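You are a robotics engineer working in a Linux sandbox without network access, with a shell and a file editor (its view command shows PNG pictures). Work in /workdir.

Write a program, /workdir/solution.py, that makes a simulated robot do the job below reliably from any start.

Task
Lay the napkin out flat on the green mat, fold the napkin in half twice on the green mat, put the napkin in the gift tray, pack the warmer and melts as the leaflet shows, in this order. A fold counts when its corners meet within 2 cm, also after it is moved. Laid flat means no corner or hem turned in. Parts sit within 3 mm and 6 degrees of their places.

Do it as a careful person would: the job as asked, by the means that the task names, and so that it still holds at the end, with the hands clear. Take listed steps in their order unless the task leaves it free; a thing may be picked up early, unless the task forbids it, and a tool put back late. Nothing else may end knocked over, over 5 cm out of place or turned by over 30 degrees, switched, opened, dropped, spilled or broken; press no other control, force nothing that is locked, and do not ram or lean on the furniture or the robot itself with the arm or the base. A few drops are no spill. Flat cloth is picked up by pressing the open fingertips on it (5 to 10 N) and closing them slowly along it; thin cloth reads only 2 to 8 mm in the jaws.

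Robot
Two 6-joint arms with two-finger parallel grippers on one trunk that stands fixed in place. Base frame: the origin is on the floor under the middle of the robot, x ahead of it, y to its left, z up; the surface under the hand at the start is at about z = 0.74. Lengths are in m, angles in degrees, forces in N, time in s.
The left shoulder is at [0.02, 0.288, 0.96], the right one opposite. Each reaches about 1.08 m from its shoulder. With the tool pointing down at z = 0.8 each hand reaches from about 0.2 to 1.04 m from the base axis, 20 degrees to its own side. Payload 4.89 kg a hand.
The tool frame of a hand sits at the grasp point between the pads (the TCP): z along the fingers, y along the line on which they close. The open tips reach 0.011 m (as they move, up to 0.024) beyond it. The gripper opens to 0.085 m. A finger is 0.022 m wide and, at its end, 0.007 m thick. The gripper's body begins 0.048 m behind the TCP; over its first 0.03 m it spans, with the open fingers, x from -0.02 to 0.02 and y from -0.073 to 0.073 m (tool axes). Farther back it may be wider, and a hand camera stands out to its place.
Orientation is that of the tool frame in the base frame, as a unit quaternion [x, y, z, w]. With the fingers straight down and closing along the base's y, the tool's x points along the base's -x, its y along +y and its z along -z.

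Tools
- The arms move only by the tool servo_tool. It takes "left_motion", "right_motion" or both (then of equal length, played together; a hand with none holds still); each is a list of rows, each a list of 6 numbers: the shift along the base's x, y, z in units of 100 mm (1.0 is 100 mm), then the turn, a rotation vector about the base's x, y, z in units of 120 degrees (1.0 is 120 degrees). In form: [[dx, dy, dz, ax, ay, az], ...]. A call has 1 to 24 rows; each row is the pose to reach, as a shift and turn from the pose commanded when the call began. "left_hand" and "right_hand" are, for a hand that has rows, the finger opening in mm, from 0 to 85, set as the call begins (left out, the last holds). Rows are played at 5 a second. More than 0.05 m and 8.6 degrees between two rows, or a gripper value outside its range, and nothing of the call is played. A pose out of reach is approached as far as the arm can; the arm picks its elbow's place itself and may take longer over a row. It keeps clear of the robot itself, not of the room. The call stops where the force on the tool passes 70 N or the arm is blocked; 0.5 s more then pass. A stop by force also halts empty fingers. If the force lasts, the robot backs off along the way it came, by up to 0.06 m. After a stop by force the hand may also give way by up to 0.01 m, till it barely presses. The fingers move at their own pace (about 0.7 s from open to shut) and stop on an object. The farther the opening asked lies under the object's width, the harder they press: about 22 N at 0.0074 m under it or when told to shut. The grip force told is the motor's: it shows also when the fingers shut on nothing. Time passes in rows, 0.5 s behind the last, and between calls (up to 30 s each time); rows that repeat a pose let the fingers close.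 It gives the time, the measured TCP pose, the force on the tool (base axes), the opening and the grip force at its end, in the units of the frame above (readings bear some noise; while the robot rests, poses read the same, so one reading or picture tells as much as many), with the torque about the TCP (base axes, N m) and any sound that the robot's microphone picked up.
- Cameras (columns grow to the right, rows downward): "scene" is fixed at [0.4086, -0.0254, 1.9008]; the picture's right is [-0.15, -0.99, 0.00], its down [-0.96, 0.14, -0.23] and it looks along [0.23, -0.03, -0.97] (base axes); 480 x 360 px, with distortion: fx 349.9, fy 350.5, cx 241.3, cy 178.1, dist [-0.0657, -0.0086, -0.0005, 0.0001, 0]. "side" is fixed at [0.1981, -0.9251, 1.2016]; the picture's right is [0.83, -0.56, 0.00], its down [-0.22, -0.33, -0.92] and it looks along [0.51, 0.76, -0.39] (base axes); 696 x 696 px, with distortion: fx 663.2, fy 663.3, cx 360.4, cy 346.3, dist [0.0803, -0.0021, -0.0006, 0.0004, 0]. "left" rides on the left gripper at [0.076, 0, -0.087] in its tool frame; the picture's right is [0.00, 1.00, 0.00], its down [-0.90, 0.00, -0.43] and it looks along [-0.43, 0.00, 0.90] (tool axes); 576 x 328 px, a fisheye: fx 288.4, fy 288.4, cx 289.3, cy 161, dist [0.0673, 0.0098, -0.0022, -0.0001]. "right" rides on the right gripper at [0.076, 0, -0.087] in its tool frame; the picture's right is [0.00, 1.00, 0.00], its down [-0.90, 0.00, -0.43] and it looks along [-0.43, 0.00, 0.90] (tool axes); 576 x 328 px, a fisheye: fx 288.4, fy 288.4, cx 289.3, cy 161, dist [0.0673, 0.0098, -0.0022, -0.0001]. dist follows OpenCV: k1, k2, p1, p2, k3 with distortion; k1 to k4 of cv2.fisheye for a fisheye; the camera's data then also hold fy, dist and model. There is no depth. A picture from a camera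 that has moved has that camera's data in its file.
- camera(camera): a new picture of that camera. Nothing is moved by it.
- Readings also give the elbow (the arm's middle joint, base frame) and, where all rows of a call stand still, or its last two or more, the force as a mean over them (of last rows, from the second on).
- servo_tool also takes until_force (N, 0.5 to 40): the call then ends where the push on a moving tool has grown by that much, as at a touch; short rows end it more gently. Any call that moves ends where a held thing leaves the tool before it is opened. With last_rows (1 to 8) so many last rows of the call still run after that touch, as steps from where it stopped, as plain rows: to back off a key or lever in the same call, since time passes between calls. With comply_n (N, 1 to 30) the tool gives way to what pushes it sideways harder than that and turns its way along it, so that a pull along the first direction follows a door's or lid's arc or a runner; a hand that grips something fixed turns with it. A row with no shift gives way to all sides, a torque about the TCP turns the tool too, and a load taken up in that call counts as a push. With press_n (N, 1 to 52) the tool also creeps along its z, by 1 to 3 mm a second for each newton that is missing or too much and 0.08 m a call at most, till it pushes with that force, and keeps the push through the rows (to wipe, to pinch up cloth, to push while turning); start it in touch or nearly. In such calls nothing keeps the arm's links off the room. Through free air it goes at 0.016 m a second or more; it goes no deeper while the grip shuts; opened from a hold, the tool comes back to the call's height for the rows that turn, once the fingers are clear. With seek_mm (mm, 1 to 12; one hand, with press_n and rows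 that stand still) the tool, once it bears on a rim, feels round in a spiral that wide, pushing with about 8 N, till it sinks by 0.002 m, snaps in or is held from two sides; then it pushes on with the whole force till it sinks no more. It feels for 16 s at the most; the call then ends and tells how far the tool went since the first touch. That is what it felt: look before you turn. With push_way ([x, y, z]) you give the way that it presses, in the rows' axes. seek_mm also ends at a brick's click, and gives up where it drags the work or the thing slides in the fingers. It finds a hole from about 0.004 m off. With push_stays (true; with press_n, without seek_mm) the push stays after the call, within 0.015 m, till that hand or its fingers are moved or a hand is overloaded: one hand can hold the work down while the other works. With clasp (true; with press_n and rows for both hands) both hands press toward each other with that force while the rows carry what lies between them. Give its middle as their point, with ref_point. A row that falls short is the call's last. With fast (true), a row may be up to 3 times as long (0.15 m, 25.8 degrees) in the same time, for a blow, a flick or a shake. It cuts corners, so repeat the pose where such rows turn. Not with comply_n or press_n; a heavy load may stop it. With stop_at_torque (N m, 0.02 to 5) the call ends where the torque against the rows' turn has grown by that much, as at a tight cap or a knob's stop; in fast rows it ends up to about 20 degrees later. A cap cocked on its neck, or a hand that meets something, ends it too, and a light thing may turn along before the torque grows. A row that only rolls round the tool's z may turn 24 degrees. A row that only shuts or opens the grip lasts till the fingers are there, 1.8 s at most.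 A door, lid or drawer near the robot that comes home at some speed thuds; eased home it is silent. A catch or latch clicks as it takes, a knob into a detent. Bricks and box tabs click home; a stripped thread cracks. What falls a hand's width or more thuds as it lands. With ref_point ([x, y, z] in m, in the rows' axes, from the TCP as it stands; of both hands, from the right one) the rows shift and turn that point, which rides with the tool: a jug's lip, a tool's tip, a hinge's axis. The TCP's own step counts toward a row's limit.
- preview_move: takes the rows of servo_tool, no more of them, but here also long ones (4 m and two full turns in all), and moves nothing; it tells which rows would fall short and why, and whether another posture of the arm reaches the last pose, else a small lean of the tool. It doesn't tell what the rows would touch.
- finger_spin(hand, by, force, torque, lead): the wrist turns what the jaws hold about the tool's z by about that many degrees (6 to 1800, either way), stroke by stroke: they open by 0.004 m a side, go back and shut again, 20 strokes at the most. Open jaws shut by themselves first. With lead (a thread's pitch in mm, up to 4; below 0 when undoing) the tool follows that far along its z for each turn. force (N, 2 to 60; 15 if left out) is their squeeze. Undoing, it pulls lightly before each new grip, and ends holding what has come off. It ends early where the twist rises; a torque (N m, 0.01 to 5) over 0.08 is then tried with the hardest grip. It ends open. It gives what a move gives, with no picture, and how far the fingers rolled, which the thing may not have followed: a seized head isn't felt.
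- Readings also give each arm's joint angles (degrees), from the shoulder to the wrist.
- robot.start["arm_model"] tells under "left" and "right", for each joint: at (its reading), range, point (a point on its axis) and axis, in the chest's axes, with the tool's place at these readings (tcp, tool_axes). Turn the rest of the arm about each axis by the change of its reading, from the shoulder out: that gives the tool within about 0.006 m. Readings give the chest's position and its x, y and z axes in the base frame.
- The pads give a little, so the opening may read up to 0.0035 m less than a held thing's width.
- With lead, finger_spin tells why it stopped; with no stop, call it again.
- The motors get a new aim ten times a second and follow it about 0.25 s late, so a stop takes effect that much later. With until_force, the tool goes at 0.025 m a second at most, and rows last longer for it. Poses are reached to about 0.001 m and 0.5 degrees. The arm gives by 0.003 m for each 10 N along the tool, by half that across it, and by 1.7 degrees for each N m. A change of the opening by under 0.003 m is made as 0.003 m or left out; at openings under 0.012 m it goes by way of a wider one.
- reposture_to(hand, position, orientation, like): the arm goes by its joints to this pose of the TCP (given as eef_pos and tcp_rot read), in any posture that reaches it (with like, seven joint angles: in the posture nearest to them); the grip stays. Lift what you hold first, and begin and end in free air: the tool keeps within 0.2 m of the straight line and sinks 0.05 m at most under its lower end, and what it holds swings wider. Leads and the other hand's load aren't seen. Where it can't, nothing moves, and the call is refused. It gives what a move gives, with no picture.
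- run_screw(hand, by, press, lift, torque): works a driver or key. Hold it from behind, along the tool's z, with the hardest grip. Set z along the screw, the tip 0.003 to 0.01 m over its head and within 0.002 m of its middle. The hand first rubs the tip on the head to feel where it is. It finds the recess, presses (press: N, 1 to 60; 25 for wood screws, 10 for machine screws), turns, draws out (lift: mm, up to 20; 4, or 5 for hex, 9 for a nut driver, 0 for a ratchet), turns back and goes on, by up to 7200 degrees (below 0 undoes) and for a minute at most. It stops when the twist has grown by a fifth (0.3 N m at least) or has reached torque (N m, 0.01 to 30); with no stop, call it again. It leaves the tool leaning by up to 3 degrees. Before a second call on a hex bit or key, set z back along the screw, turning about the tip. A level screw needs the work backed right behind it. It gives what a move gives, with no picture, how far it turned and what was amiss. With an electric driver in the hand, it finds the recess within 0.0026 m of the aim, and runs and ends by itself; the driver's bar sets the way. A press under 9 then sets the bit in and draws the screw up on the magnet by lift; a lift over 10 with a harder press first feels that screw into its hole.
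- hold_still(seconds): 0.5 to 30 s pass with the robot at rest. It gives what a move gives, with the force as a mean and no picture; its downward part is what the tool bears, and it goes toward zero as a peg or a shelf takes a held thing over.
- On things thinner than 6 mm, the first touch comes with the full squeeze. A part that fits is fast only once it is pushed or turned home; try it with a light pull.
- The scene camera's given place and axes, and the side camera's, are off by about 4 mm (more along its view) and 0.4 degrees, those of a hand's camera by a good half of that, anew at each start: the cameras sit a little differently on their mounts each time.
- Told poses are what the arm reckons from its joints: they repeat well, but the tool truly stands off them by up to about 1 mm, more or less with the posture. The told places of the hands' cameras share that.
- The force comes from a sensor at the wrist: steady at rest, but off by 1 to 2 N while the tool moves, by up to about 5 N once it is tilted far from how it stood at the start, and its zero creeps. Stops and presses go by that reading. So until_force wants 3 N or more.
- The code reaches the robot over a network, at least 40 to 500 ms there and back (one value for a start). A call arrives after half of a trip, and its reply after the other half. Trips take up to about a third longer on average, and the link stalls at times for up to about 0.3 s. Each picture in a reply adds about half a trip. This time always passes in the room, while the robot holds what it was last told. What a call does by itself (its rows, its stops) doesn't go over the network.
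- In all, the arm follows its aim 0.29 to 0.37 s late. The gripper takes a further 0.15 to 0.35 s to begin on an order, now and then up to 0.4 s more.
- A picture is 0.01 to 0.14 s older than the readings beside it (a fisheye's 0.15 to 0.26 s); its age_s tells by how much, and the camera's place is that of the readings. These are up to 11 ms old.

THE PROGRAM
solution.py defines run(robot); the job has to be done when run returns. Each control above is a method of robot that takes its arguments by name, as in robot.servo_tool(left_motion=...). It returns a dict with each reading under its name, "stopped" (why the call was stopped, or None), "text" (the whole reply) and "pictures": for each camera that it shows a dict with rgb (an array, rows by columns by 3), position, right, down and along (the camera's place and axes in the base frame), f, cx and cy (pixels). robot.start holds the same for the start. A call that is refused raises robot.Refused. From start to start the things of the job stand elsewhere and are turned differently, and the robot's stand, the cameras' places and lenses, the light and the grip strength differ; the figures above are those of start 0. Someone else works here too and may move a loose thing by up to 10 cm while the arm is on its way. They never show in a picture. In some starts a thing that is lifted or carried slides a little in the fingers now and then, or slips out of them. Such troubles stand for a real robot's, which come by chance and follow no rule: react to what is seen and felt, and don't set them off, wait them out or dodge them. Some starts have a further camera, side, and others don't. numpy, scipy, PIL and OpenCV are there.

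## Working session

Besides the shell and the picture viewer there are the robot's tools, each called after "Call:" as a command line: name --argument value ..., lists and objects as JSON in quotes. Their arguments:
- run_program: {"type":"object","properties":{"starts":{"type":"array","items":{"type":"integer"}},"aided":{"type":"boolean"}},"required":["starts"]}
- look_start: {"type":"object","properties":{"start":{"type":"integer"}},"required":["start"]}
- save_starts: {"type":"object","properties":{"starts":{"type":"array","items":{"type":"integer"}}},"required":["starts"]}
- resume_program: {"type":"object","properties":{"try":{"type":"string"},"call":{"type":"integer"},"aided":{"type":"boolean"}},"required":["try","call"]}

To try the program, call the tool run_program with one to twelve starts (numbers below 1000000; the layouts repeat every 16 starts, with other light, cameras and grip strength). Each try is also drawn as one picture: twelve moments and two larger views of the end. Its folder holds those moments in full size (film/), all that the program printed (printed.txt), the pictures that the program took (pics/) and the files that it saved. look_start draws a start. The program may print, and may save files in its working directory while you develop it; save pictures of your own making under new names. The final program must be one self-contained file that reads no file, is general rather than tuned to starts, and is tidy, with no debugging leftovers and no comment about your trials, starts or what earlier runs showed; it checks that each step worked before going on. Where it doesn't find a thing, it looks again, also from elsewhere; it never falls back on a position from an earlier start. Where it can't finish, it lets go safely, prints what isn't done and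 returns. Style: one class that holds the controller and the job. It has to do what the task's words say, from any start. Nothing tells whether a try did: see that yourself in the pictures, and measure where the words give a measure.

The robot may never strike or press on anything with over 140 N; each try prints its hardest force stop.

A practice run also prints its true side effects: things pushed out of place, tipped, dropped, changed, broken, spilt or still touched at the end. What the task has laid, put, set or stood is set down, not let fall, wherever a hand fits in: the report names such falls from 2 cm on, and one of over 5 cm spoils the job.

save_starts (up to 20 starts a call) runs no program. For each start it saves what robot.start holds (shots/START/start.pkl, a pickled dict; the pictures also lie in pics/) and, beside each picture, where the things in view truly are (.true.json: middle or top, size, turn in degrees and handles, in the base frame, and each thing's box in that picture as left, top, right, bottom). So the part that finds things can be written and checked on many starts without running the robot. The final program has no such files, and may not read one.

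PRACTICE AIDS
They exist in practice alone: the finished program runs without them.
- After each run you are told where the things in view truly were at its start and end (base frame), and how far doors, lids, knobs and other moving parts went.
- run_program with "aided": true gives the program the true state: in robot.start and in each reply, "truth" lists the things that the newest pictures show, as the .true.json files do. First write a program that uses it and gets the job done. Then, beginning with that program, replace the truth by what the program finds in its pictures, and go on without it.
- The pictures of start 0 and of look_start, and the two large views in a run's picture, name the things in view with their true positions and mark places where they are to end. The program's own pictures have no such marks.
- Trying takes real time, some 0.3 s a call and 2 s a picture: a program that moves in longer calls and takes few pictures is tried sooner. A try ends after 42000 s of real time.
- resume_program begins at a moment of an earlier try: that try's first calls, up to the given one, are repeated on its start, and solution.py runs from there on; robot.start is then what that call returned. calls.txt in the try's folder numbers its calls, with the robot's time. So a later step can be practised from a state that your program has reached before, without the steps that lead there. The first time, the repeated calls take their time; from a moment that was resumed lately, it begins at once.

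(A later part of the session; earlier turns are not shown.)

```bash
cd /workdir && cat src/a_head.py src/b_motion.py
```

```text
"""Spread, fold and pack a napkin, then pack a melt warmer and its wax melts into a gift tray."""
from collections import namedtuple
from functools import partial

import cv2
import numpy as np
from scipy import ndimage, optimize
from scipy.spatial.transform import Rotation

HANDS = ("left", "right")
TABLE = 0.74
SHOULDER_Z = 0.96
ARM_AXIS = {"left": np.array([0.06, 0.42]), "right": np.array([0.06, -0.42])}
WRIST_TURN = 173.0     # how far a hand turns either way from the plane of its arm
TIP = 0.023            # how far nearly shut fingertips reach beyond the TCP
MAT = 0.44
NAPKIN = 0.335
INSET = 0.027          # how far from its tip a corner is pinched
NAPKIN_TIME = 1800.0   # the clock time after which the napkin is given up
CELL = 0.0015          # metres per pixel in top views of the mat


def unit(degrees):
    return np.array([np.cos(np.radians(degrees)), np.sin(np.radians(degrees))])


def heading(v):
    return float(np.degrees(np.arctan2(v[1], v[0])))


def wrap(degrees, period=360.0):
    return (degrees + period / 2) % period - period / 2


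def norm(v):
    return np.linalg.norm(v, axis=-1)


def disc(radius):
    size = 2 * int(round(radius)) + 1
    return cv2.getStructuringElement(cv2.MORPH_ELLIPSE, (size, size))


def project(pic, points):
    """Pixels at which a picture shows points of the base frame."""
    d = np.asarray(points, float) - pic["position"]
    x, y, z = d @ pic["right"], d @ pic["down"], d @ pic["along"]
    k = pic.get("dist", np.zeros(5))
    if pic.get("model") == "fisheye":
        r = np.maximum(np.hypot(x, y), 1e-9)
        t = np.arctan2(r, z)
        s = t * np.polyval([k[3], k[2], k[1], k[0], 1.0], t * t) / r
        u, v = x * s, y * s
    else:
        a, b = x / np.maximum(z, 1e-3), y / np.maximum(z, 1e-3)
        r2 = np.minimum(a * a + b * b, 1.5)
        s = np.polyval([k[4], k[1], k[0], 1.0], r2)
        u = a * s + 2 * k[2] * a * b + k[3] * (r2 + 2 * a * a)
        v = b * s + k[2] * (r2 + 2 * b * b) + 2 * k[3] * a * b
    return np.stack([u * pic["f"] + pic["cx"], v * pic.get("fy", pic["f"]) + pic["cy"]], -1)


def grid(centre, half_x, half_y, cell):
    """The x and y of every pixel of a top view; rows run along x, columns along y."""
    xs = centre[0] + np.arange(-round(half_x / cell), round(half_x / cell) + 1) * cell
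    ys = centre[1] + np.arange(-round(half_y / cell), round(half_y / cell) + 1) * cell
    return np.stack(np.meshgrid(xs, ys, indexing="ij"), -1)


def top_view(pic, xy, z):
    """The picture's colours on the level z, and which of them the camera really sees."""
    uv = project(pic, np.concatenate([xy, np.full(xy.shape[:-1] + (1,), z)], -1)).astype(np.float32)
    seen = cv2.remap(pic["free"], uv[..., 0], uv[..., 1], cv2.INTER_LINEAR) == 255
    rgb = cv2.remap(np.ascontiguousarray(pic["rgb"]), uv[..., 0], uv[..., 1], cv2.INTER_LINEAR)
    return rgb.astype(np.float32), seen


def tints(rgb):
    """Red over green and green over blue, as logarithms: they hardly change with shade."""
    logs = np.log(rgb + 8.0)
    return logs[..., 0] - logs[..., 1], logs[..., 1] - logs[..., 2]


def terracotta(rgb):
    """Which pixels have the napkin's colour, also where the red is overexposed."""
    red, yellow = tints(rgb)
    return (red > np.interp(rgb[..., 0], [235, 252], [0.4, 0.3])) & (red > 0.75 * yellow)


def largest(mask, weight=None):
    labels, count = ndimage.label(mask)
    if not count:
        return np.zeros(mask.shape, bool)
    sizes = ndimage.sum(mask if weight is None else weight, labels, np.arange(1, count + 1))
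    return labels == 1 + np.argmax(sizes)


class GiftPacker:
    """The controller and the job.

    A pose is [x, y, z, yaw, lean x, lean y]. Yaw is the heading of the hand: its camera trails
    and its jaws close across it. Lean is the level way in which the fingers point, in degrees.
    """

    def __init__(self, robot):
        self.robot = robot
        self.now = robot.start
        self.mat = None
        self.twist = {}
        self.tips_tried = []
        self.hems_tried = []
        self.camera_errors = {}
        self.tray = None
        self.loose = {}
        self.packed = []

    # ------------------------------------------------------------------ motion

    @staticmethod
    def attitude(pose):
        lean = Rotation.from_rotvec([pose[5], -pose[4], 0.0], degrees=True)
        return lean * Rotation.from_euler("yz", [180.0, pose[3]], degrees=True)

    @staticmethod
    def facing(hand, xy):
        """The heading of the arm's plane when the hand is over xy."""
        out = xy - ARM_AXIS[hand]
        offset = np.degrees(np.arcsin(min(0.134 / norm(out), 1.0)))
        return heading(out) + (offset if hand == "left" else -offset)

    def pose(self, hand):
        place, turn = np.array(self.now[hand + "_eef_pos"]), Rotation.from_quat(self.now[hand + "_tcp_rot"])
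        along = turn.apply([0.0, 0.0, 1.0])
        lean = along[:2] / max(norm(along[:2]), 1e-9) * np.degrees(np.arccos(np.clip(-along[2], -1, 1)))
        upright = Rotation.from_rotvec([-lean[1], lean[0], 0.0], degrees=True) * turn
        about = self.facing(hand, place[:2]) + self.now[hand + "_joint angles"][-1]
        return np.array([*place, about + wrap(heading(upright.apply([-1.0, 0.0, 0.0])) - about), *lean])

    def width(self, hand):
        return self.now[hand + "_width"]

    def reaches(self, hand, pose):
        along = self.attitude(pose).apply([0.0, 0.0, 1.0])
        wrist = np.asarray(pose[:3]) - 0.242 * along
        out = wrist[:2] - ARM_AXIS[hand]
        pitch = np.arctan2(along[:2] @ out / norm(out), -along[2])
        radius = np.sqrt(max(out @ out - 0.134 ** 2, 0.0))
        return np.hypot(radius - 0.1 * np.cos(pitch), wrist[2] - 0.1 * np.sin(pitch) - SHOULDER_Z) < 0.802

    def placed(self, xy, z, yaw, lean, ahead=0.0):
        """The pose that puts the point `ahead` of the TCP at xy and z."""
        pose = np.array([*xy, z, yaw, *lean])
        pose[:3] -= self.attitude(pose).apply([0.0, 0.0, ahead])
        return pose

    def aim(self, hand, xy, z, yaw=0.0, lean=(0.0, 0.0), ahead=0.0):
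        """Like placed, but where the arm would fall short the hand leans outward as needed."""
        facing, out = self.facing(hand, xy), unit(heading(xy - ARM_AXIS[hand]))
        yaw = np.clip(yaw, facing - WRIST_TURN, facing + WRIST_TURN)
        for more in range(0, 62, 2):
            pose = self.placed(xy, z, yaw, np.asarray(lean) + more * out, ahead)
            if self.reaches(hand, pose):
                break
        return pose

    def raised(self, hand, z):
        pose = self.pose(hand)
        return self.aim(hand, pose[:2], max(z, pose[2]), pose[3], pose[4:])

    def call(self, name, **arguments):
        self.now = getattr(self.robot, name)(**arguments)
        return self.now["stopped"]

    def go(self, paths, speed=0.24, grip=None, **options):
        """Take the hands through lists of poses together. Returns why the move stopped, or None."""
        paths = {hand: [self.pose(hand), *np.atleast_2d(path)] for hand, path in paths.items()}
        count = max(len(path) for path in paths.values())
        paths = {hand: np.array(path + path[-1:] * (count - len(path))) for hand, path in paths.items()}
        spans = np.full(count - 1, 1e-3)
        for path in paths.values():
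            turns = Rotation.concatenate([self.attitude(pose) for pose in path])
            steps = np.diff(path, axis=0)
            angles = np.maximum(np.degrees((turns[1:] * turns[:-1].inv()).magnitude()), norm(steps[:, 3:]))
            spans = np.maximum(spans, np.maximum(norm(steps[:, :3]) / speed, angles / 40.0))
        knots = np.concatenate([[0.0], np.cumsum(spans)])
        pace = np.ones(int(np.ceil(knots[-1] / 0.2)) + (knots[-1] > 0.3))
        pace[[0, -1]] = 0.5
        times = np.cumsum(pace) / pace.sum() * knots[-1]
        poses = {hand: np.array([np.interp(times, knots, column) for column in path.T]).T
                 for hand, path in paths.items()}
        origin = {hand: path[0] for hand, path in paths.items()}
        for part in np.array_split(np.arange(len(times)), -(-len(times) // 24)):
            arguments = dict(options)
            for hand in paths:
                back = self.attitude(origin[hand]).inv()
                arguments[hand + "_motion"] = [
                    [*((pose[:3] - origin[hand][:3]) * 10).tolist(),
                     *((self.attitude(pose) * back).as_rotvec(degrees=True) / 120).tolist()]
                    for pose in poses[hand][part]]
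                if grip and hand in grip:
                    arguments[hand + "_hand"] = float(grip[hand])
                origin[hand] = poses[hand][part[-1]]
            if self.call("servo_tool", **arguments):
                return self.now["stopped"]
        short = max(norm(self.pose(hand)[:3] - path[-1, :3]) for hand, path in paths.items())
        return "fell short" if short > 0.015 else None

    def stay(self, hands, rows=1, grip=None, **options):
        """Rows that stand still: to open, shut or press."""
        for hand in hands:
            options[hand + "_motion"] = [[0.0] * 6] * rows
            if grip is not None:
                options[hand + "_hand"] = float(grip)
        return self.call("servo_tool", **options)

    def look(self, camera):
        return self.unmasked(camera, self.robot.camera(camera=camera)["pictures"][camera])

    def unmasked(self, camera, pic):
        """The picture with "free" added: the pixels that the camera's own fingers do not cover."""
        free = np.full(pic["rgb"].shape[:2], 255, np.uint8)
        if camera in HANDS:
            pose, half = self.pose(camera), self.width(camera) / 2
            tip = 0.027 - 0.014 * (half / 0.0425) ** 3
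            for side in (-1, 1):
                for x, ys, zs in ((0.013, (-0.003, 0.011), (-0.03, tip)), (0.018, (0.0, 0.018), (-0.04, tip - 0.022)),
                                  (0.022, (-0.006, 0.034), (-0.06, tip - 0.036))):
                    box = [(sx * x, side * (half + y), z) for sx in (-1, 1) for y in ys for z in zs]
                    pixels = project(pic, pose[:3] + self.attitude(pose).apply(box))
                    cv2.fillConvexPoly(free, cv2.convexHull(pixels.astype(np.int32)), 0)
        lab = cv2.cvtColor(np.asarray(pic["rgb"], np.float32) / 255, cv2.COLOR_RGB2Lab) * np.float32([0.7, 1, 1])
        pic = dict(pic, free=free, lab=cv2.GaussianBlur(lab, (0, 0), 0.7))
        return nudged(pic, self.camera_errors[camera]) if camera in self.camera_errors else pic
```

```bash
cd /workdir && cat src/d_cloth.py
```

```text
    # ------------------------------------------------------------------ handling the napkin

    def on_mat(self, x, y):
        return self.mat + (x, y)

    def park(self, hand):
        return self.aim(hand, self.on_mat(-0.12, 0.27) if hand == "left" else self.on_mat(-0.17, -0.44), 1.0)

    def survey(self):
        """Look down on the whole mat with the left hand, the right one out of the way."""
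        self.go({"left": [self.raised("left", 0.86), self.aim("left", self.on_mat(-0.11, 0.02), 1.17)],
                 "right": [self.raised("right", 0.86), self.park("right")]}, grip=dict.fromkeys(HANDS, 85))
        return self.see_cloth(self.look("left"))

    def right_view(self):
        """Look at the near half of the mat with the right hand, while the left one holds the napkin."""
        self.go({"right": [self.raised("right", 0.86), self.aim("right", self.on_mat(-0.19, -0.12), 1.02, 30)]},
                grip={"right": 85})
        return self.see_cloth(self.look("right"))

    def fingers(self, hand, xy, up, yaw, lean=(0.0, 0.0), opening=0.0):
        """The pose with the fingertips over xy and their lowest corner `up` above the mat."""
        pose = self.aim(hand, xy, TABLE + up, yaw, lean, finger_reach(opening))
        return pose + np.abs(self.attitude(pose).as_matrix()[2, :2]) @ (0.011, opening / 2 + 0.007) * UP

    def pinch_pose(self, hand, xy, up, yaw):
        """Fingertips level over xy; to reach, the hand leans along its heading and turns outward."""
        out = heading(xy - ARM_AXIS[hand])
        for share in np.linspace(0.0, 1.0, 10):
            way = yaw + share * wrap(out - yaw, 180)
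            for slant in np.arange(0, 14 + 20 * share, 2) * np.sign(unit(way) @ unit(out)):
                pose = self.placed(xy, TABLE + up + 0.011 * abs(np.sin(np.radians(slant))), way, slant * unit(way), TIP)
                if self.reaches(hand, pose + 0.07 * UP):
                    return pose
        return pose

    def awkward(self, hand, xy, inward):
        """From 0 up: how badly a hand gets at a place, for its reach and for the leaflet."""
        pose = self.pinch_pose(hand, xy, 0.0, inward)
        by_leaflet = xy[0] > self.mat[0] + 0.17 and xy[1] < self.mat[1] - 0.1
        return abs(wrap(pose[3] - inward, 180)) / 30 + norm(pose[4:]) / 40 + 2 * by_leaflet

    def hover(self, spots, turn=0.0):
        """Open the jaws over spots of the napkin. spots: hand -> (xy, way in which the cloth will leave).

        turn is how far the hands will have to turn afterwards.
        """
        poses = {}
        for hand, (xy, inward) in spots.items():
            facing = self.facing(hand, xy)
            options = [facing + wrap(inward + flip - facing) for flip in (0, 180)]
            yaw = min(options, key=lambda yaw: max(abs(yaw - facing), abs(yaw + turn - facing), 160))
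            poses[hand] = [self.raised(hand, 0.85), self.pinch_pose(hand, xy, 0.075, yaw)]
        return not self.go(poses, grip=dict.fromkeys(spots, 38))

    def nip(self, spots):
        """From hovering, press the open fingertips on the spots and shut them. Returns the hands that got nothing."""
        yaws = {hand: self.pose(hand)[3] + wrap(inward - self.pose(hand)[3], 180) for hand, (_, inward) in spots.items()}
        self.go({hand: self.pinch_pose(hand, xy, 0.005, yaws[hand]) for hand, (xy, _) in spots.items()}, speed=0.15)
        self.bear_down(spots, 6)
        self.stay(spots, grip=0, press_n=6)
        for hand, (_, inward) in spots.items():
            self.twist[hand] = inward - self.pose(hand)[3]
        return self.empty(spots)

    def pinch(self, targets, inset, turn=0.0, corner=True):
        """Pinch the napkin up at points of its outline. targets: hand -> (point, way into the napkin)."""
        for deeper in (0.0, 0.008):
            spots = {hand: (point + inset * unit(inward), inward) for hand, (point, inward) in targets.items()}
            if not self.hover(spots, turn):
                return False
            for hand, (point, inward) in targets.items():
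                cloth = self.see_cloth(self.look(hand))
                near = np.zeros((0, 2)) if cloth is None else cloth["outline"][norm(cloth["outline"] - point) < 0.028]
                if len(near) < 8:
                    return False
                point = near[np.argmin(near @ unit(inward) if corner else norm(near - point))]
                spots[hand] = (point + (inset + deeper) * unit(inward), inward)
            targets = {hand: targets[hand] for hand in self.nip(spots)}
            if not targets:
                return True
            self.let_go(targets)
        return False

    def bear_down(self, hands, force):
        for _ in range(4):
            self.stay(hands, 3, press_n=force)
            if all(self.now[hand + "_ft_force"][2] > 0.7 * force for hand in hands):
                break

    def holds(self, hand, thinnest=0.0003):
        return thinnest < self.width(hand) < 0.018 and self.now[hand + "_grasp_force"] > 1.2

    def empty(self, hands):
        """The hands that have shut on next to nothing, once their fingers have come to rest."""
        if any(self.now[hand + "_grasp_force"] < 5 for hand in hands):
            self.stay(hands)
        return [hand for hand in hands if not self.holds(hand, 0.0011)]

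    def holding(self, hand, xy, up, inward):
        """A pose with the fingertips `up` over xy and the held cloth leaving them along inward."""
        now = self.pose(hand)[3]
        aside = 200 * max(xy[1] - 0.24, 0.0) * (hand == "right")
        return self.aim(hand, xy, TABLE + up, now + wrap(inward - self.twist[hand] - now), (0.0, aside), TIP)

    def abreast(self, middle, up, way, span, splay=45):
        """Poses for both hands on one edge of the napkin, which lies square to way."""
        side = 1 if -135 < wrap(way) <= 45 else -1
        return {hand: self.holding(hand, middle + sign * span / 2 * unit(way + 90), up, way - sign * splay)
                for hand, sign in (("left", side), ("right", -side))}

    def carry(self, stations, speed=0.22):
        """Take the napkin through stations; tells whether the hands still hold it."""
        stopped = self.go({hand: [station[hand] for station in stations] for hand in stations[0]}, speed=speed)
        return not stopped and all(self.holds(hand) for hand in stations[0])

    def grip_point(self, hand):
        pose = self.pose(hand)
        return pose[:3] + self.attitude(pose).apply([0.0, 0.0, TIP])

    def grip_middle(self):
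        return (self.grip_point("left")[:2] + self.grip_point("right")[:2]) / 2

    def span(self):
        return norm(self.grip_point("left")[:2] - self.grip_point("right")[:2])

    def tension(self):
        across = unit(heading(self.grip_point("left") - self.grip_point("right")))
        return (np.array(self.now["right_ft_force"]) - self.now["left_ft_force"])[:2] @ across / 2

    def tauten(self, station, span, most, step):
        """Move the hands apart until the cloth between them pulls. station: span -> poses. Returns the span then."""
        while self.tension() < 0.8 and span < most:
            span = min(span + step, most)
            if not self.carry([station(span)]):
                return None
        return span

    def let_go(self, hands):
        self.stay(hands, grip=36)
        self.go({hand: self.raised(hand, 0.85) for hand in hands})

    def smooth_corners(self):
        """Open the jaws on the held corners and stroke those outward."""
        self.bear_down(HANDS, 3)
        self.stay(HANDS, grip=30, press_n=3)
        poses = {hand: self.pose(hand) for hand in HANDS}
        self.go({hand: pose - np.pad(0.02 * unit(pose[3] + self.twist[hand]), (0, 4)) for hand, pose in poses.items()},
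                0.03, press_n=3)
        self.go({hand: self.raised(hand, 0.85) for hand in HANDS})

    def abandon(self):
        """Lay whatever is still held down on the mat."""
        lifted = [hand for hand in HANDS if self.holds(hand) and self.pose(hand)[2] > TABLE + 0.08]
        others = [hand for hand in HANDS if hand not in lifted]
        if others:
            self.let_go(others)
        if lifted:
            poses = {hand: self.pose(hand) for hand in lifted}
            middle = np.mean([pose[:2] for pose in poses.values()], 0)
            if others:
                self.go({others[0]: [self.raised(others[0], 0.9), self.park(others[0])]})
            self.go({hand: [self.raised(hand, TABLE + 0.4)]
                     + [self.aim(hand, pose[:2] - middle + self.on_mat(x, 0.02), TABLE + up, pose[3])
                        for x, up in ((-0.18, 0.4), (0.08, 0.04))] for hand, pose in poses.items()})
            self.let_go(lifted)

    # ------------------------------------------------------------------ spreading the napkin

    def trail(self, cloth, tip):
        """Hang the napkin by a tip in front of the table and draw it back over the edge.

        Its lowest corner is wiped out straight and ends nearest to the robot.
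        """
        inward, fill = self.inward_at(cloth, tip)
        facing = self.facing("left", self.mat)
        yaw = facing + wrap(inward - facing)
        turn = min((wrap(-160 - inward) + more for more in (-360, 0, 360)),
                   key=lambda turn: min(max(abs(yaw + flip - facing), abs(yaw + flip + turn - facing), 160)
                                        for flip in (-180, 0, 180)) + abs(turn) / 1000)
        self.note("tip", cloth, [tip])
        if not self.pinch({"left": (tip, inward)}, 0.027 if fill > 0.2 else 0.034, turn):
            return False
        yaw = self.pose("left")[3]

        def at(xy, up, share=1.0):
            return {"left": self.aim("left", xy, TABLE + up, yaw + share * turn, ahead=TIP)}

        brink = self.on_mat(-0.35, -0.1)
        return (self.carry([at(tip + 0.04 * unit(inward), 0.15, 0.0), at(self.on_mat(-0.1, -0.04), 0.47, 0.0)])
                and self.carry([at(brink, 0.47), at(brink, 0.21)])
                and self.carry([at(self.on_mat(-0.15, -0.08), 0.2), at(self.on_mat(0.11, 0.04), 0.09),
                                at(self.on_mat(0.23, 0.12), 0.015)]))

    def open_up(self, cloth):
        """From any heap to a napkin that lies roughly square."""
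        def bluntness(point):
            inward, fill = self.inward_at(cloth, point)
            return fill + 0.1 * self.awkward("left", point, inward) + 0.3 * sum(norm(point - old) < 0.04 for old in self.tips_tried)

        tip = min(cloth["outline"][::4], key=bluntness)
        self.tips_tried.append(tip)
        for _ in range(4):
            if not self.trail(cloth, tip):
                return False
            cloth, grip = self.right_view(), self.grip_point("left")[:2]
            if cloth is None:
                return False
            tip = cloth["outline"][np.argmax(norm(cloth["outline"] - grip))]
            self.note(f"trail L={norm(tip - grip):.3f}", cloth, [tip])
            if norm(tip - grip) > 0.4:
                break
            self.let_go(["left"])
            self.go({"right": self.park("right")})
        else:
            return False

        ring = cloth["outline"][np.abs(norm(cloth["outline"] - tip) - 0.095) < 0.002]
        hem = ring[np.argmin(ring @ unit(heading(grip - tip) + 90))]
        if not self.pinch({"right": (hem, self.inward_at(cloth, hem, 0.03)[0])}, 0.015, corner=False):
            return False
        span = self.span() - 0.005

        def at(x, up):
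            return self.abreast(self.on_mat(x, span / 2 - 0.14), up, 0, span, splay=80)

        if not (self.carry([{hand: self.raised(hand, 0.9) for hand in HANDS}, at(-0.1, 0.31)])
                and self.carry([at(-0.34, 0.31), at(-0.34, 0.19)])
                and self.carry([at(-0.17, 0.18), at(0.07, 0.04), at(0.11, 0.012)])):
            return False
        line = heading(self.grip_point("left") - self.grip_point("right"))
        self.let_go(["right"])
        cloth, grip = self.right_view(), self.grip_point("left")[:2]
        if cloth is None:
            return False
        tip = cloth["outline"][np.argmax(cloth["outline"] @ unit(line + 90))]
        self.note(f"corner d={norm(tip - grip):.3f}", cloth, [tip])
        return (0.22 < norm(tip - grip) < 0.35 and self.pinch({"right": (tip, self.inward_at(cloth, tip)[0])}, INSET)
                and self.lay(0, min(self.span(), 0.275)))

    def lay(self, way, span):
        """With two neighbouring corners held, hang the napkin and lay it out along x."""
        high = self.on_mat(-0.03, 0.0)
        if not self.carry([{hand: self.raised(hand, 0.86) for hand in HANDS}, self.abreast(high, 0.34, way, span)]):
            return False
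        span = self.tauten(lambda wide: self.abreast(high, 0.34, way, wide), span, NAPKIN + 0.003 - 1.41 * INSET, 0.007)
        if span is None:
            return False
        self.note(f"hang span {span:.3f}", side=True)

        def at(x, up):
            return self.abreast(self.on_mat(x, 0.0 if way else 0.02), up, way, span)

        if way:
            laid = (self.carry([at(-0.34, 0.34), at(-0.34, 0.24)])
                    and self.carry([at(-0.15, 0.22), at(0.075, 0.05), at(0.115, 0.008)]))
        else:
            laid = (self.carry([at(0.17, 0.315)])
                    and self.carry([at(0.15, 0.29), at(0.06, 0.245), at(-0.15, 0.04), at(-0.172, 0.006)]))
        if laid:
            self.smooth_corners()
        return laid

    @staticmethod
    def hem_targets(corners, first):
        """Which hand takes which end of the hem that runs from the corner `first` to the next one."""
        one, other = corners[first]["tip"], corners[(first + 1) % 4]["tip"]
        way = heading(other - one) + 90
        ends = [(one, way - 45), (other, way + 45)]
        return dict(zip(HANDS, ends[::-1] if first in (1, 2) else ends))

    def spread(self, cloth):
        """One step toward a flat napkin: lay it again by its best hem, or open it up from a tip."""
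        corners, (sides, _) = self.corners(cloth), self.measure(cloth)

        def doubt(first):
            targets = self.hem_targets(corners, first).items()
            return (min(corners[first]["flaw"], 2) + min(corners[(first + 1) % 4]["flaw"], 2)
                    + abs(sides[first] - NAPKIN) / 0.02 + max(sides[first - 2] - min(sides[first - 1], sides[first - 3]) - 0.02, 0) / 0.02
                    + 0.7 * self.hems_tried.count(first) + 0.3 * (first > 0)
                    + sum(self.awkward(hand, point + 0.03 * unit(inward), inward) for hand, (point, inward) in targets))

        first = min(range(4), key=doubt)
        if cloth["area"] > 0.062 and sides[first] > 0.24 and len(self.hems_tried) < (5 if cloth["area"] > 0.09 else 3):
            self.hems_tried.append(first)
            self.w("hem", first, [round(doubt(k), 1) for k in range(4)])
            return (self.pinch(self.hem_targets(corners, first), INSET, 90 * (first % 2))
                    and self.lay(180 * (first in (1, 2)), min(self.span(), 0.29)))
        self.hems_tried = []
        return self.open_up(cloth)

    # ------------------------------------------------------------------ folding and stowing the napkin

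    def drape(self, cloth):
        """The first fold: pinch both ends of the middle line, let the halves hang together and draw them down."""
        corners = self.corners(cloth)
        hems = {"left": corners[2:], "right": corners[:2]}

        def spots():
            far, near = (np.mean([corner["tip"] for corner in hems[hand]], 0) + (0.0, 0.0015) for hand in HANDS)
            line = heading(near - far)
            return {"left": (far + 0.02 * unit(line), line), "right": (near - 0.02 * unit(line), line + 180)}

        if not self.hover(spots()):
            return False
        for hand in HANDS:
            seen = self.see_cloth(self.look(hand))
            hems[hand] = [seen and self.corner_near(seen, corner["tip"], corner["inward"], 0.025) for corner in hems[hand]]
            if not all(hems[hand]):
                return False
        self.note("tips " + str([np.round((k["tip"] - self.mat) * 1000).astype(int).tolist() for h in HANDS for k in hems[h]]))
        if self.nip(spots()):
            return False
        start, span = self.grip_middle(), self.span() + 0.004
        goal = self.on_mat(-0.025, np.interp(self.mat[1], [0.15, 0.25], [-0.1, -0.13]))

        def at(origin, left, up, wide=None):
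            return self.abreast(origin + (0.0, left), up, -90, wide or span, splay=90)

        if not self.carry([at(start, 0.0, 0.06, self.span()), at(start, 0.0, 0.19), at(goal, 0.215, 0.19)], 0.15):
            return False
        span = self.tauten(lambda wide: at(goal, 0.215, 0.19, wide), span, span + 0.016, 0.004)
        self.note(f"hang {span}", side=True)
        if span is None or not self.carry([at(goal, 0.205, 0.16), at(goal, 0.135, 0.135), at(goal, 0.09, 0.1),
                                           at(goal, 0.0, 0.011)], 0.14):
            return False
        self.stay(HANDS, grip=24)
        self.carry([at(goal, -0.04, 0.009), at(goal, -0.045, 0.09)], 0.12)
        return True

    def side_by_side(self, middle, up, line, span, tilt=0.0, opening=0.0, apart=(0.0, 0.0)):
        """Poses for both hands on a line from left to right, their jaws closing across it and tilted ahead.

        The wrists lean apart by two angles. To keep a tilt, a hand that would fall short leans along the line.
        """
        poses = {}
        for hand, side, yaw, least in zip(HANDS, (-1, 1), (line, line + 180), apart):
            for pitch in least + np.arange(0, 22 if tilt else 1, 2):
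                lean = tilt * unit(line + 90) + pitch * unit(yaw)
                poses[hand] = self.fingers(hand, middle + side * span / 2 * unit(line), up, yaw, lean, opening)
                if np.allclose(poses[hand][4:], lean):
                    break
        return poses

    def ends_seen(self, ends, inward):
        """The left and the right end of an edge again, each from the hand that is over it. None if not there."""
        across = unit(heading(ends[1] - ends[0]))
        found = [self.square_corner(self.see_cloth(self.look(hand)), end, np.array([side * across, unit(inward)]))
                 for hand, end, side in zip(HANDS, ends, (1, -1))]
        self.note("ends " + str([None if f is None else np.round((f - self.mat) * 1000, 1).tolist() for f in [*ends, *found]]))
        return None if any(end is None for end in found) else np.array(found)

    def with_inner_fingers_still(self, opening, **options):
        """Change the opening of both hands so that the fingers on the napkin's side keep their place."""
        inward = unit(heading(self.grip_point("right") - self.grip_point("left")) + 90)
        for hand in HANDS:
            options[hand + "_motion"] = [[*(5 * (self.width(hand) - max(opening, 0.004)) * inward).tolist(), 0.0, 0.0, 0.0, 0.0]]
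            options[hand + "_hand"] = 1000 * opening
        self.call("servo_tool", **options)

    def sweep(self, cloth, openings, tilt, inset, span):
        """Pin the napkin with one finger of each hand and sweep all layers of its near edge up against that finger.

        The left hand stands `inset` from the edge's left end. Returns where the two ends lay, or None.
        """
        ends = np.array([corner["tip"] for corner in self.corners(cloth)[:2]])

        def at(up):
            line = heading(ends[1] - ends[0])
            middle = ends[0] + (inset + span / 2) * unit(line) + (openings[0] / 2 - 0.008) * unit(line + 90)
            return self.side_by_side(middle, up, line, span, tilt, openings[0])

        if self.go({hand: [self.raised(hand, 0.86), pose] for hand, pose in at(0.05).items()},
                   grip=dict.fromkeys(HANDS, 1000 * openings[0])):
            return None
        ends = self.ends_seen(ends, heading(ends[1] - ends[0]) + 90)
        if ends is None or self.go(at(0.003), 0.15):
            return None
        self.bear_down(HANDS, 5)
        for opening in [*openings[1:], 0.0]:
            self.with_inner_fingers_still(opening, press_n=5)
        self.stay(HANDS, 3)
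        empty = self.empty(HANDS)
        self.note(f"swept {self.width('left')} {self.width('right')}", shot=True)
        return None if empty else ends

    def turn_over(self, cloth):
        """The second fold: carry the near end over to the far one and stroke its hems out."""
        far = np.array([corner["tip"] for corner in self.corners(cloth)[:1:-1]])
        near = self.sweep(cloth, [0.044], 3, self.FOLD_INSET, 0.152 - self.FOLD_INSET)
        if near is None:
            return False
        start, span, line = self.grip_middle(), self.span(), heading(near[1] - near[0])
        from_left = (start - near[0]) @ unit(line)

        def lifted(ahead, up):
            return self.side_by_side(start + ahead * unit(line + 90), up, line, span)

        def landed(ahead, up, opening=0.0, wider=0.0):
            way = heading(far[1] - far[0])
            middle = far[0] + (from_left - wider / 2) * unit(way) + (ahead - 0.033) * unit(way + 90)
            return self.side_by_side(middle, up, way, span + wider, 0.0, opening)

        if not self.carry([lifted(0.01, 0.025), lifted(0.04, 0.06), lifted(0.09, 0.1)], 0.16):
            return False
        below = self.see_cloth(self.look("left"))
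        self.note("lifted", below)
        if below is not None and (((below["outline"] - near[0]) @ unit(line + 90)) < 0.045).sum() > 40:
            self.carry([lifted(0.04, 0.06), lifted(0.01, 0.025), lifted(0.0, 0.008)], 0.16)
            return False
        for stations in ([lifted(0.15, 0.11), landed(-0.05, 0.075)], None):
            if not self.carry(stations or [landed(-0.018, 0.035)], 0.16):
                return False
            again = self.ends_seen(far, heading(far[1] - far[0]) - 90)
            far = far if again is None else again
        if not self.carry([landed(0.0, 0.008)], 0.1):
            return False
        self.go(landed(0.0, 0.008, 0.04), grip=dict.fromkeys(HANDS, 40))
        self.note("opened", shot=True)
        out = self.FOLD_INSET - 0.009
        self.carry([landed(ahead, up, 0.04, share * out) for ahead, up, share in
                    ((0.016, 0.01, 0.0), (0.024, 0.022, 0.3), (0.035, 0.02, 0.7), (0.042, 0.013, 0.9), (0.046, 0.006, 1.0))], 0.06)
        self.bear_down(HANDS, 3)
        self.note("stroked", shot=True)
        self.carry([landed(0.046, 0.05, 0.04, out)], 0.1)
        return True

    def stow(self, cloth):
        """Take the folded napkin by its last fold, swing it toward the tray and draw it over the rim into the bay."""
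        deep = self.DEEP
        ends = self.sweep(cloth, np.linspace(deep + 0.008, 0.016, 4), self.TILT, 0.016, 0.142)
        if ends is None:
            return False
        start, span, line = self.grip_middle(), self.span(), heading(ends[1] - ends[0])
        square = np.degrees(self.tray[5])

        def held(middle, up, way, share=1.0):
            return self.side_by_side(middle, up, way, span - 0.006 * share, apart=(13 * share, 5.5 * share))

        def swung(turn):
            way = (self.on_tray(BAY + 0.004, 0.22) - start) * (unit(turn)[1], 1 - unit(turn)[0])
            return held(start + way, 0.01, line + (square - line) * turn / 90, np.clip(turn / 60 - 0.25, 0, 1))

        def over_bay(left, up):
            return held(self.on_tray(BAY + 0.004, left), up, square)

        if not self.carry([swung(turn) for turn in range(0, 91, 15)], 0.1):
            return False
        self.note(f"swung {self.width('left')} {self.width('right')}", side=True)
        end = deep - NAPKIN / 4 - 0.008
        if not self.carry([over_bay(0.145, 0.054), over_bay(0.06, 0.054)], 0.1):
            return False
        self.note("over", side=True)
        if not self.carry([over_bay(end + 0.02, 0.036), over_bay(end, 0.024)], 0.08):
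            return False
        self.note("landed", side=True, shot=True)
        for opening in (0.028, deep - 0.008):
            self.with_inner_fingers_still(opening, press_n=3)
        self.note("unpleated", shot=True)
        self.go({hand: self.pose(hand) + 0.09 * UP for hand in HANDS}, 0.12)
        return True

    def is_stowed(self, widest):
        """Whether the napkin lies within the bay as a square that is no wider than widest."""
        bay, turn = self.on_tray(BAY, 0.0), np.degrees(self.tray[5])
        self.go({"left": self.park("left")})
        self.go({"right": self.aim("right", bay - (0.02, 0.0), 0.98)}, grip={"right": 85})
        xy = grid(bay, 0.17, 0.17, CELL)
        mask = largest(self.napkin_mask(self.watch(), xy, TABLE + 0.022))
        if mask.sum() * CELL ** 2 < 0.7 * (NAPKIN / 2) ** 2:
            self.note("stowed: not seen")
            return False
        sides = np.array(cv2.minAreaRect(xy[mask].astype(np.float32) * 1000)[1]) / 1000
        farthest = np.abs((xy[mask] - bay) @ np.column_stack([unit(turn), unit(turn + 90)])).max()
        self.note(f"stowed {np.round(sides * 1000)} {farthest:.3f}", side=True)
        return sides.max() < widest and farthest < 0.116

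    def fetch(self):
        """Find the napkin where it is off the mat and bring it back."""
        self.go({"left": [self.raised("left", 0.9), self.park("left")]})
        for pic in self.overviews():
            xy = grid(self.on_mat(-0.05, -0.35), 0.24, 0.35, CELL)
            depth = ndimage.distance_transform_edt(self.napkin_mask(pic, xy, TABLE + 0.025)) * CELL
            if depth.max() > 0.025:
                break
        else:
            return False
        spot = xy.reshape(-1, 2)[np.argmax(depth)]
        self.move(self.raised("right", 0.95), self.pinch_pose("right", spot, 0.08, 0), opening=0.05)
        self.move(self.pinch_pose("right", spot, 0.0, 0), speed=0.025, until_force=4)
        self.bear_down(["right"], 8)
        self.stay(["right"], grip=0, press_n=8)
        if not self.empty(["right"]):
            self.move(self.raised("right", 0.9))
        self.abandon()
        return True
```

```bash
cd /workdir && cat src/c_cloth_vision.py src/g_job.py src/z_dev.py
```

```text
    # ------------------------------------------------------------------ seeing the mat and the napkin

    @staticmethod
    def spot_mat(pics):
        """The middle of the green square, from pictures that may each show only part of it."""
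        cell = 0.004
        xy = grid((0.7, 0.1), 0.55, 0.7, cell)
        votes = np.zeros(xy.shape[:2], np.float32)
        for pic in pics:
            rgb, seen = top_view(pic, xy, TABLE)
            red, yellow = tints(cv2.GaussianBlur(rgb, (0, 0), 1.0))
            green = seen & (red < -0.1) & (yellow > 0.22)
            votes += cv2.morphologyEx(green.astype(np.uint8), cv2.MORPH_OPEN, disc(2))
        side = int(round(MAT / cell)) | 1
        inside = cv2.boxFilter(np.minimum(votes, 1.0), -1, (side, side), borderType=cv2.BORDER_CONSTANT)
        if inside.max() < 0.3:
            return None
        return xy[inside > inside.max() - 0.002].mean(0)

    @staticmethod
    def napkin_mask(pic, xy, z):
        """Where the level z shows the napkin's terracotta, with the stripes between."""
        rgb, seen = top_view(pic, xy, z)
        rgb = cv2.GaussianBlur(rgb, (0, 0), 0.8)
        strong = seen & terracotta(rgb) & (rgb[..., 0] > 45)
        return cv2.morphologyEx(strong.astype(np.uint8), cv2.MORPH_CLOSE, disc(5)) > 0

    def see_cloth(self, pic):
        """The napkin as seen from above: its mask, its area and its outline."""
        xy = grid(self.mat + (0.07, 0.08), 0.30, 0.31, CELL)
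        rgb, seen = top_view(pic, xy, TABLE + 0.003)
        rgb = cv2.GaussianBlur(rgb, (0, 0), 0.8)
        red = tints(rgb)[0]
        on_mat = seen & (np.abs(xy - self.mat).max(-1) < MAT / 2 - 0.007)
        green = on_mat & (red < -0.08)
        if green.sum() < 500:
            return None
        mat_red, mat_light = np.median(red[green]), np.median(rgb[..., 1][green])
        strong = seen & (terracotta(rgb) | on_mat & (red > 0.22)) & (rgb[..., 0] > 0.3 * mat_light)
        pale = on_mat & (red > 0.2 * mat_red) & ((rgb[..., 0] > 0.95 * mat_light) | (red > 0.25))
        strong = cv2.morphologyEx(strong.astype(np.uint8), cv2.MORPH_CLOSE, disc(5)) > 0
        mask = cv2.morphologyEx((strong | pale).astype(np.uint8), cv2.MORPH_OPEN, disc(1)) > 0
        labels, count = ndimage.label(mask)
        sizes = ndimage.sum(strong & on_mat, labels, np.arange(count + 1)) * CELL ** 2
        mask = ndimage.binary_fill_holes(mask & (sizes > 0.0003)[labels])
        rim = mask & ~ndimage.binary_erosion(mask) & ndimage.binary_erosion(seen, iterations=3)
        if rim.sum() < 20:
            return None
        return {"xy": xy, "rgb": rgb, "mask": mask, "area": mask.sum() * CELL ** 2, "outline": xy[rim]}

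    @staticmethod
    def inward_at(cloth, point, radius=0.045):
        """The way from a point of the outline into the napkin, and how much of a disc there it fills."""
        near = cloth["xy"][cloth["mask"]] - point
        near = near[norm(near) < radius]
        if not len(near):
            return 0.0, 0.0
        return heading(near.mean(0)), len(near) * CELL ** 2 / (np.pi * radius ** 2)

    @staticmethod
    def edges_round(outline, tip, inward, nearest, farthest):
        """The angle between the two edges at some distance from a tip, and the point where they would meet."""
        ring = outline[(norm(outline - tip) > nearest) & (norm(outline - tip) < farthest)]
        across = (ring - tip) @ unit(inward + 90)
        edges = []
        for points in (ring[across > 0], ring[across <= 0]):
            if len(points) < 8:
                return 0.0, tip
            middle = points.mean(0)
            way = np.linalg.svd(points - middle, full_matrices=False)[2][0]
            edges.append((middle, way * np.sign(way @ (middle - tip))))
        (first, one), (second, other) = edges
        angle = abs(wrap(heading(one) - heading(other)))
        if not 30 < angle < 150:
            return angle, tip
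        return angle, first + one * np.linalg.solve(np.column_stack([one, -other]), second - first)[0]

    def corner_near(self, cloth, place, inward, within):
        """The tip of the outline near a place, and how far it is from being a plain square corner."""
        outline = cloth["outline"]
        near = outline[norm(outline - place) < within]
        if len(near) < 8:
            return None
        tip = near[np.argmin(near @ unit(inward))]
        angle = self.edges_round(outline, tip, inward, 0.008, 0.04)[0]
        wide, apex = self.edges_round(outline, tip, inward, 0.04, 0.11)
        cut = (tip - apex) @ unit(inward)
        flaw = max((angle - 90) / 24, (90 - angle) / 42, abs(wide - 90) / 16, cut / 0.011, norm(tip - apex) / 0.018)
        return {"tip": tip, "inward": inward, "angle": angle, "wide": wide, "gap": cut, "flaw": flaw, "clean": flaw < 1.35}

    @staticmethod
    def square_corner(cloth, tip, ways):
        """Where two edges meet that run along ways from about a tip. None if they are not seen."""
        if cloth is None:
            return None
        for within in (0.025, 0.012):
            local = (cloth["outline"] - tip) @ ways.T
            edges = [local[(np.abs(local[:, 1 - k] - 0.026) < 0.016) & (np.abs(local[:, k]) < within), k] for k in (0, 1)]
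            if min(map(len, edges)) < 8:
                return None
            tip = tip + [np.median(edge) for edge in edges] @ ways
        return tip

    def corners(self, cloth):
        """The four corners of a napkin that lies roughly square, counterclockwise from the near left one."""
        turn = wrap(cv2.minAreaRect(cloth["outline"].astype(np.float32) * 1000)[2], 90)
        return [self.corner_near(cloth, self.mat, inward, 1.0) for inward in turn - 45 + 90 * np.arange(4)]

    def measure(self, cloth):
        """The lengths of the four sides, and how far the outline strays from them."""
        tips = np.array([corner["tip"] for corner in self.corners(cloth)])
        sides = np.roll(tips, -1, 0) - tips
        inside = np.min([(cloth["outline"] - tip) @ unit(heading(side) + 90) for tip, side in zip(tips, sides)], 0)
        return norm(sides), np.abs(inside).max()

    def is_flat(self, cloth, slack):
        corners, (sides, stray) = self.corners(cloth), self.measure(cloth)
        return (all(corner["clean"] and np.abs(corner["tip"] - self.mat).max() < MAT / 2 for corner in corners)
                and sides.min() > NAPKIN - 0.019 - 2 * slack and stray < 0.012 + slack
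                and cloth["area"] > 0.91 * NAPKIN ** 2)

    def is_folded(self, cloth, times, slack):
        sides, stray = self.measure(cloth)
        wanted = NAPKIN / 2 * np.array([1, 2, 1, 2] if times == 1 else [1, 1, 1, 1])
        return np.abs(sides - wanted).max() < 0.024 + 2 * slack and stray < 0.014 + 0.003 * times + 2 * slack


    # ------------------------------------------------------------------ the job

    def find_mat(self):
        pics = [self.unmasked(camera, self.robot.start["pictures"][camera]) for camera in ("scene", "left")]
        for xy in ((0.55, 0.15), (0.7, 0.35), (0.7, 0.0)):
            self.mat = self.spot_mat(pics)
            if self.mat is not None:
                return True
            pics.append(self.view(np.array(xy), 1.15, 0, "left"))
        return False

    def get_bearings(self):
        """Find the mat and the tray, and learn how both hand cameras sit."""
        if not self.find_mat():
            return False
        self.go({"left": self.park("left")})
        if not self.find_tray():
            return False
        self.go({"right": [self.raised("right", 0.95), self.aim("right", self.on_mat(-0.2, -0.62), 1.0)]})
        self.fit_sockets("left")
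        return True

    def pack_napkin(self):
        """Spread, fold and stow the napkin. Each look at it decides what comes next."""
        folds = None
        while self.now["clock"] < NAPKIN_TIME:
            cloth = self.survey()
            if cloth is None:
                folds = None
                if not self.fetch():
                    return False
                continue
            slack = np.interp(self.now["clock"], [400, 900], [0.0, 0.005])
            before, folds = folds, 0 if self.is_flat(cloth, slack) else None
            for times in (1, 2):
                if before in (times - 1, times) and self.is_folded(cloth, times, slack):
                    folds = times
            self.describe(cloth, folds)
            if folds is None:
                done = self.spread(cloth)
            elif folds < 2:
                self.hems_tried = []
                done = self.turn_over(cloth) if folds else self.drape(cloth)
            else:
                done = self.find_tray() and self.stow(cloth)
                if done and self.is_stowed(0.23):
                    return True
            if not done:
                self.note("abandon", shot=True)
                self.abandon()
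        return False

    def clear_hands(self):
        self.go({hand: [self.raised(hand, 0.9), self.park(hand)] for hand in HANDS})

    def work(self):
        steps = {"finding the mat and the tray": self.get_bearings, "the napkin": self.pack_napkin,
                 "finding the sockets": self.find_tray}
        steps.update({"the " + name: partial(self.pack, name) for name in PARTS})
        try:
            for name, step in list(steps.items()):
                if not step():
                    break
                del steps[name]
        except self.robot.Refused as refusal:
            print("The robot refused a move:", refusal)
            self.put_down()
        if self.mat is not None:
            self.clear_hands()
        print("Not done: " + ", ".join(steps) if steps else "The gift tray is packed.")

    def put_down(self):
        """Lower whatever a hand still holds until it touches, and let it go."""
        for hand in HANDS:
            if self.now[hand + "_grasp_force"] > 2:
                pose = self.pose(hand)
                self.go({hand: pose + (TABLE + TIP - pose[2]) * UP}, speed=0.025, until_force=5)
                self.stay([hand], grip=min(1000 * self.width(hand) + 12, 85))


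def run(robot):
    GiftPacker(robot).work()


import time, json, os
class Dev(GiftPacker):
    CAP=5400; STEPS=[]; BACK=0.037; IRON=True
    STROKE=[(0.016,0.01,0.0),(0.024,0.022,0.004),(0.035,0.02,0.01),(0.042,0.013,0.014),(0.046,0.006,0.016)]
    def __init__(self, robot):
        super().__init__(robot); self.t0=time.time(); self.k=0; self.truth=robot.start.get('truth'); self.logf=open('log.txt','w'); self.released=None; self.npic=0
    def w(self,*a): print(f"[{time.time()-self.t0:.0f}s c{self.now['clock']}]",*a,file=self.logf,flush=True)
    def call(self,name,**a):
        if time.time()-self.t0>self.CAP: raise TimeoutError
        r=super().call(name,**a); n=self.now
        self.w('  ',name,{k:(len(v) if k.endswith('motion') else v) for k,v in a.items()},'STOP '+str(r) if r else '',*[f"|{h[0]} {np.round(self.pose(h),4).tolist()[:3]}{np.round(self.pose(h)[3:]).tolist()} F{n[h+'_ft_force']} w{n[h+'_width']} g{n[h+'_grasp_force']}" for h in HANDS if h+'_motion' in a])
        known=('clock','left','right','chest')
        for line in n['text'].split('\n'):
            if not line.startswith(known): self.w('      TEXT',line[:300])
        return r
    def look(self,camera):
        r=self.robot.camera(camera=camera); self.truth=r.get('truth') or self.truth; self.npic+=1
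        self.w('   look',camera,self.npic); self.pic=self.unmasked(camera,r['pictures'][camera])
        with open('truth.txt','a') as f: print(json.dumps({'cam':camera,'n':self.npic,'pos':list(self.pic['position']),'truth':r.get('truth'),'mat':None if self.mat is None else list(self.mat),**{h:[list(self.pose(h)),self.width(h)] for h in HANDS}}),file=f)
        return self.pic
    def shots(self,hands=HANDS):
        for h in hands: self.look(h)
    def true(self,name):
        for t in self.truth or []:
            if t['name']==name and 'top' not in t: return t
    def describe(self,cloth,folds):
        corners,(sides,stray)=self.corners(cloth),self.measure(cloth)
        self.note(f"SEEN {folds} "+" ".join("%.1f"%c["flaw"] for c in corners)+f" {np.round(sides*1000).astype(int)} {stray:.3f}",cloth,[c["tip"] for c in corners])
    def note(self,text,cloth=None,marks=(),side=False,shot=False):
        if shot: self.shots()
        if side:
            try: self.look('side')
            except Exception: self.look('scene')
        n=self.true('napkin'); self.k+=1
        self.w(f'N{self.k}',text,'' if cloth is None else f"area {cloth['area']:.4f}",'' if not n else f"TRUE open {n['lies_open']} top {n['top_z']} "+str(np.round((np.array(n['own_corners'])-[*self.mat,TABLE])*1000).astype(int).tolist()))
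        if cloth is not None:
            im=cloth['rgb'].astype(np.uint8).copy(); o=cloth['xy'][0,0]
            px=lambda p:(int((p[1]-o[1])/CELL),int((p[0]-o[0])/CELL))
            for p in marks: cv2.circle(im,px(p),7,(0,0,255),2)
            if n:
                for p in n['own_corners']: cv2.circle(im,px(p),3,(0,255,255),-1)
            im=np.ascontiguousarray(im[::-1,::-1][50:,40:]); cv2.putText(im,text[:30],(3,50),0,0.7,(255,255,255),2)
            cv2.imwrite(f'n{self.k:02d}.png',im[...,::-1])
TN={'tealight':'beeswax tealight','warmer':'melt warmer','dish':'warmer dish',**{k+' melt':k+' wax melt' for k in ('red','pink','orange','purple','green')}}
def _report(self,name,what,state,*more):
    t=self.true(TN[name])
    self.w('P',name,what,None if state is None else f"{np.round(state[:3]*1000,1).tolist()} tilt {tilt_of(state):.0f}",*more,'' if not t else f"TRUE {t['centre']} {t['tilt']}"+('' if state is None else f" err {np.round((state[:3]-t['centre'])*1000,1).tolist()}"))
Dev.report=_report; Dev.OFF={}
def _go(self,paths,speed=0.24,grip=None,**o):
    r=GiftPacker.go(self,paths,speed,grip,**o)
    for h,p in paths.items():
        d=self.pose(h)-np.atleast_2d(p)[-1]
        if not r and (norm(d[:3])>0.004 or norm(d[3:])>2.5): self.w('SHORT',h,np.round(d,3).tolist())
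    return r
Dev.go=_go
def start_no(): return int(os.getcwd().split('start')[-1].split('_')[0].split('/')[0]) if 'start' in os.getcwd() else 0
```

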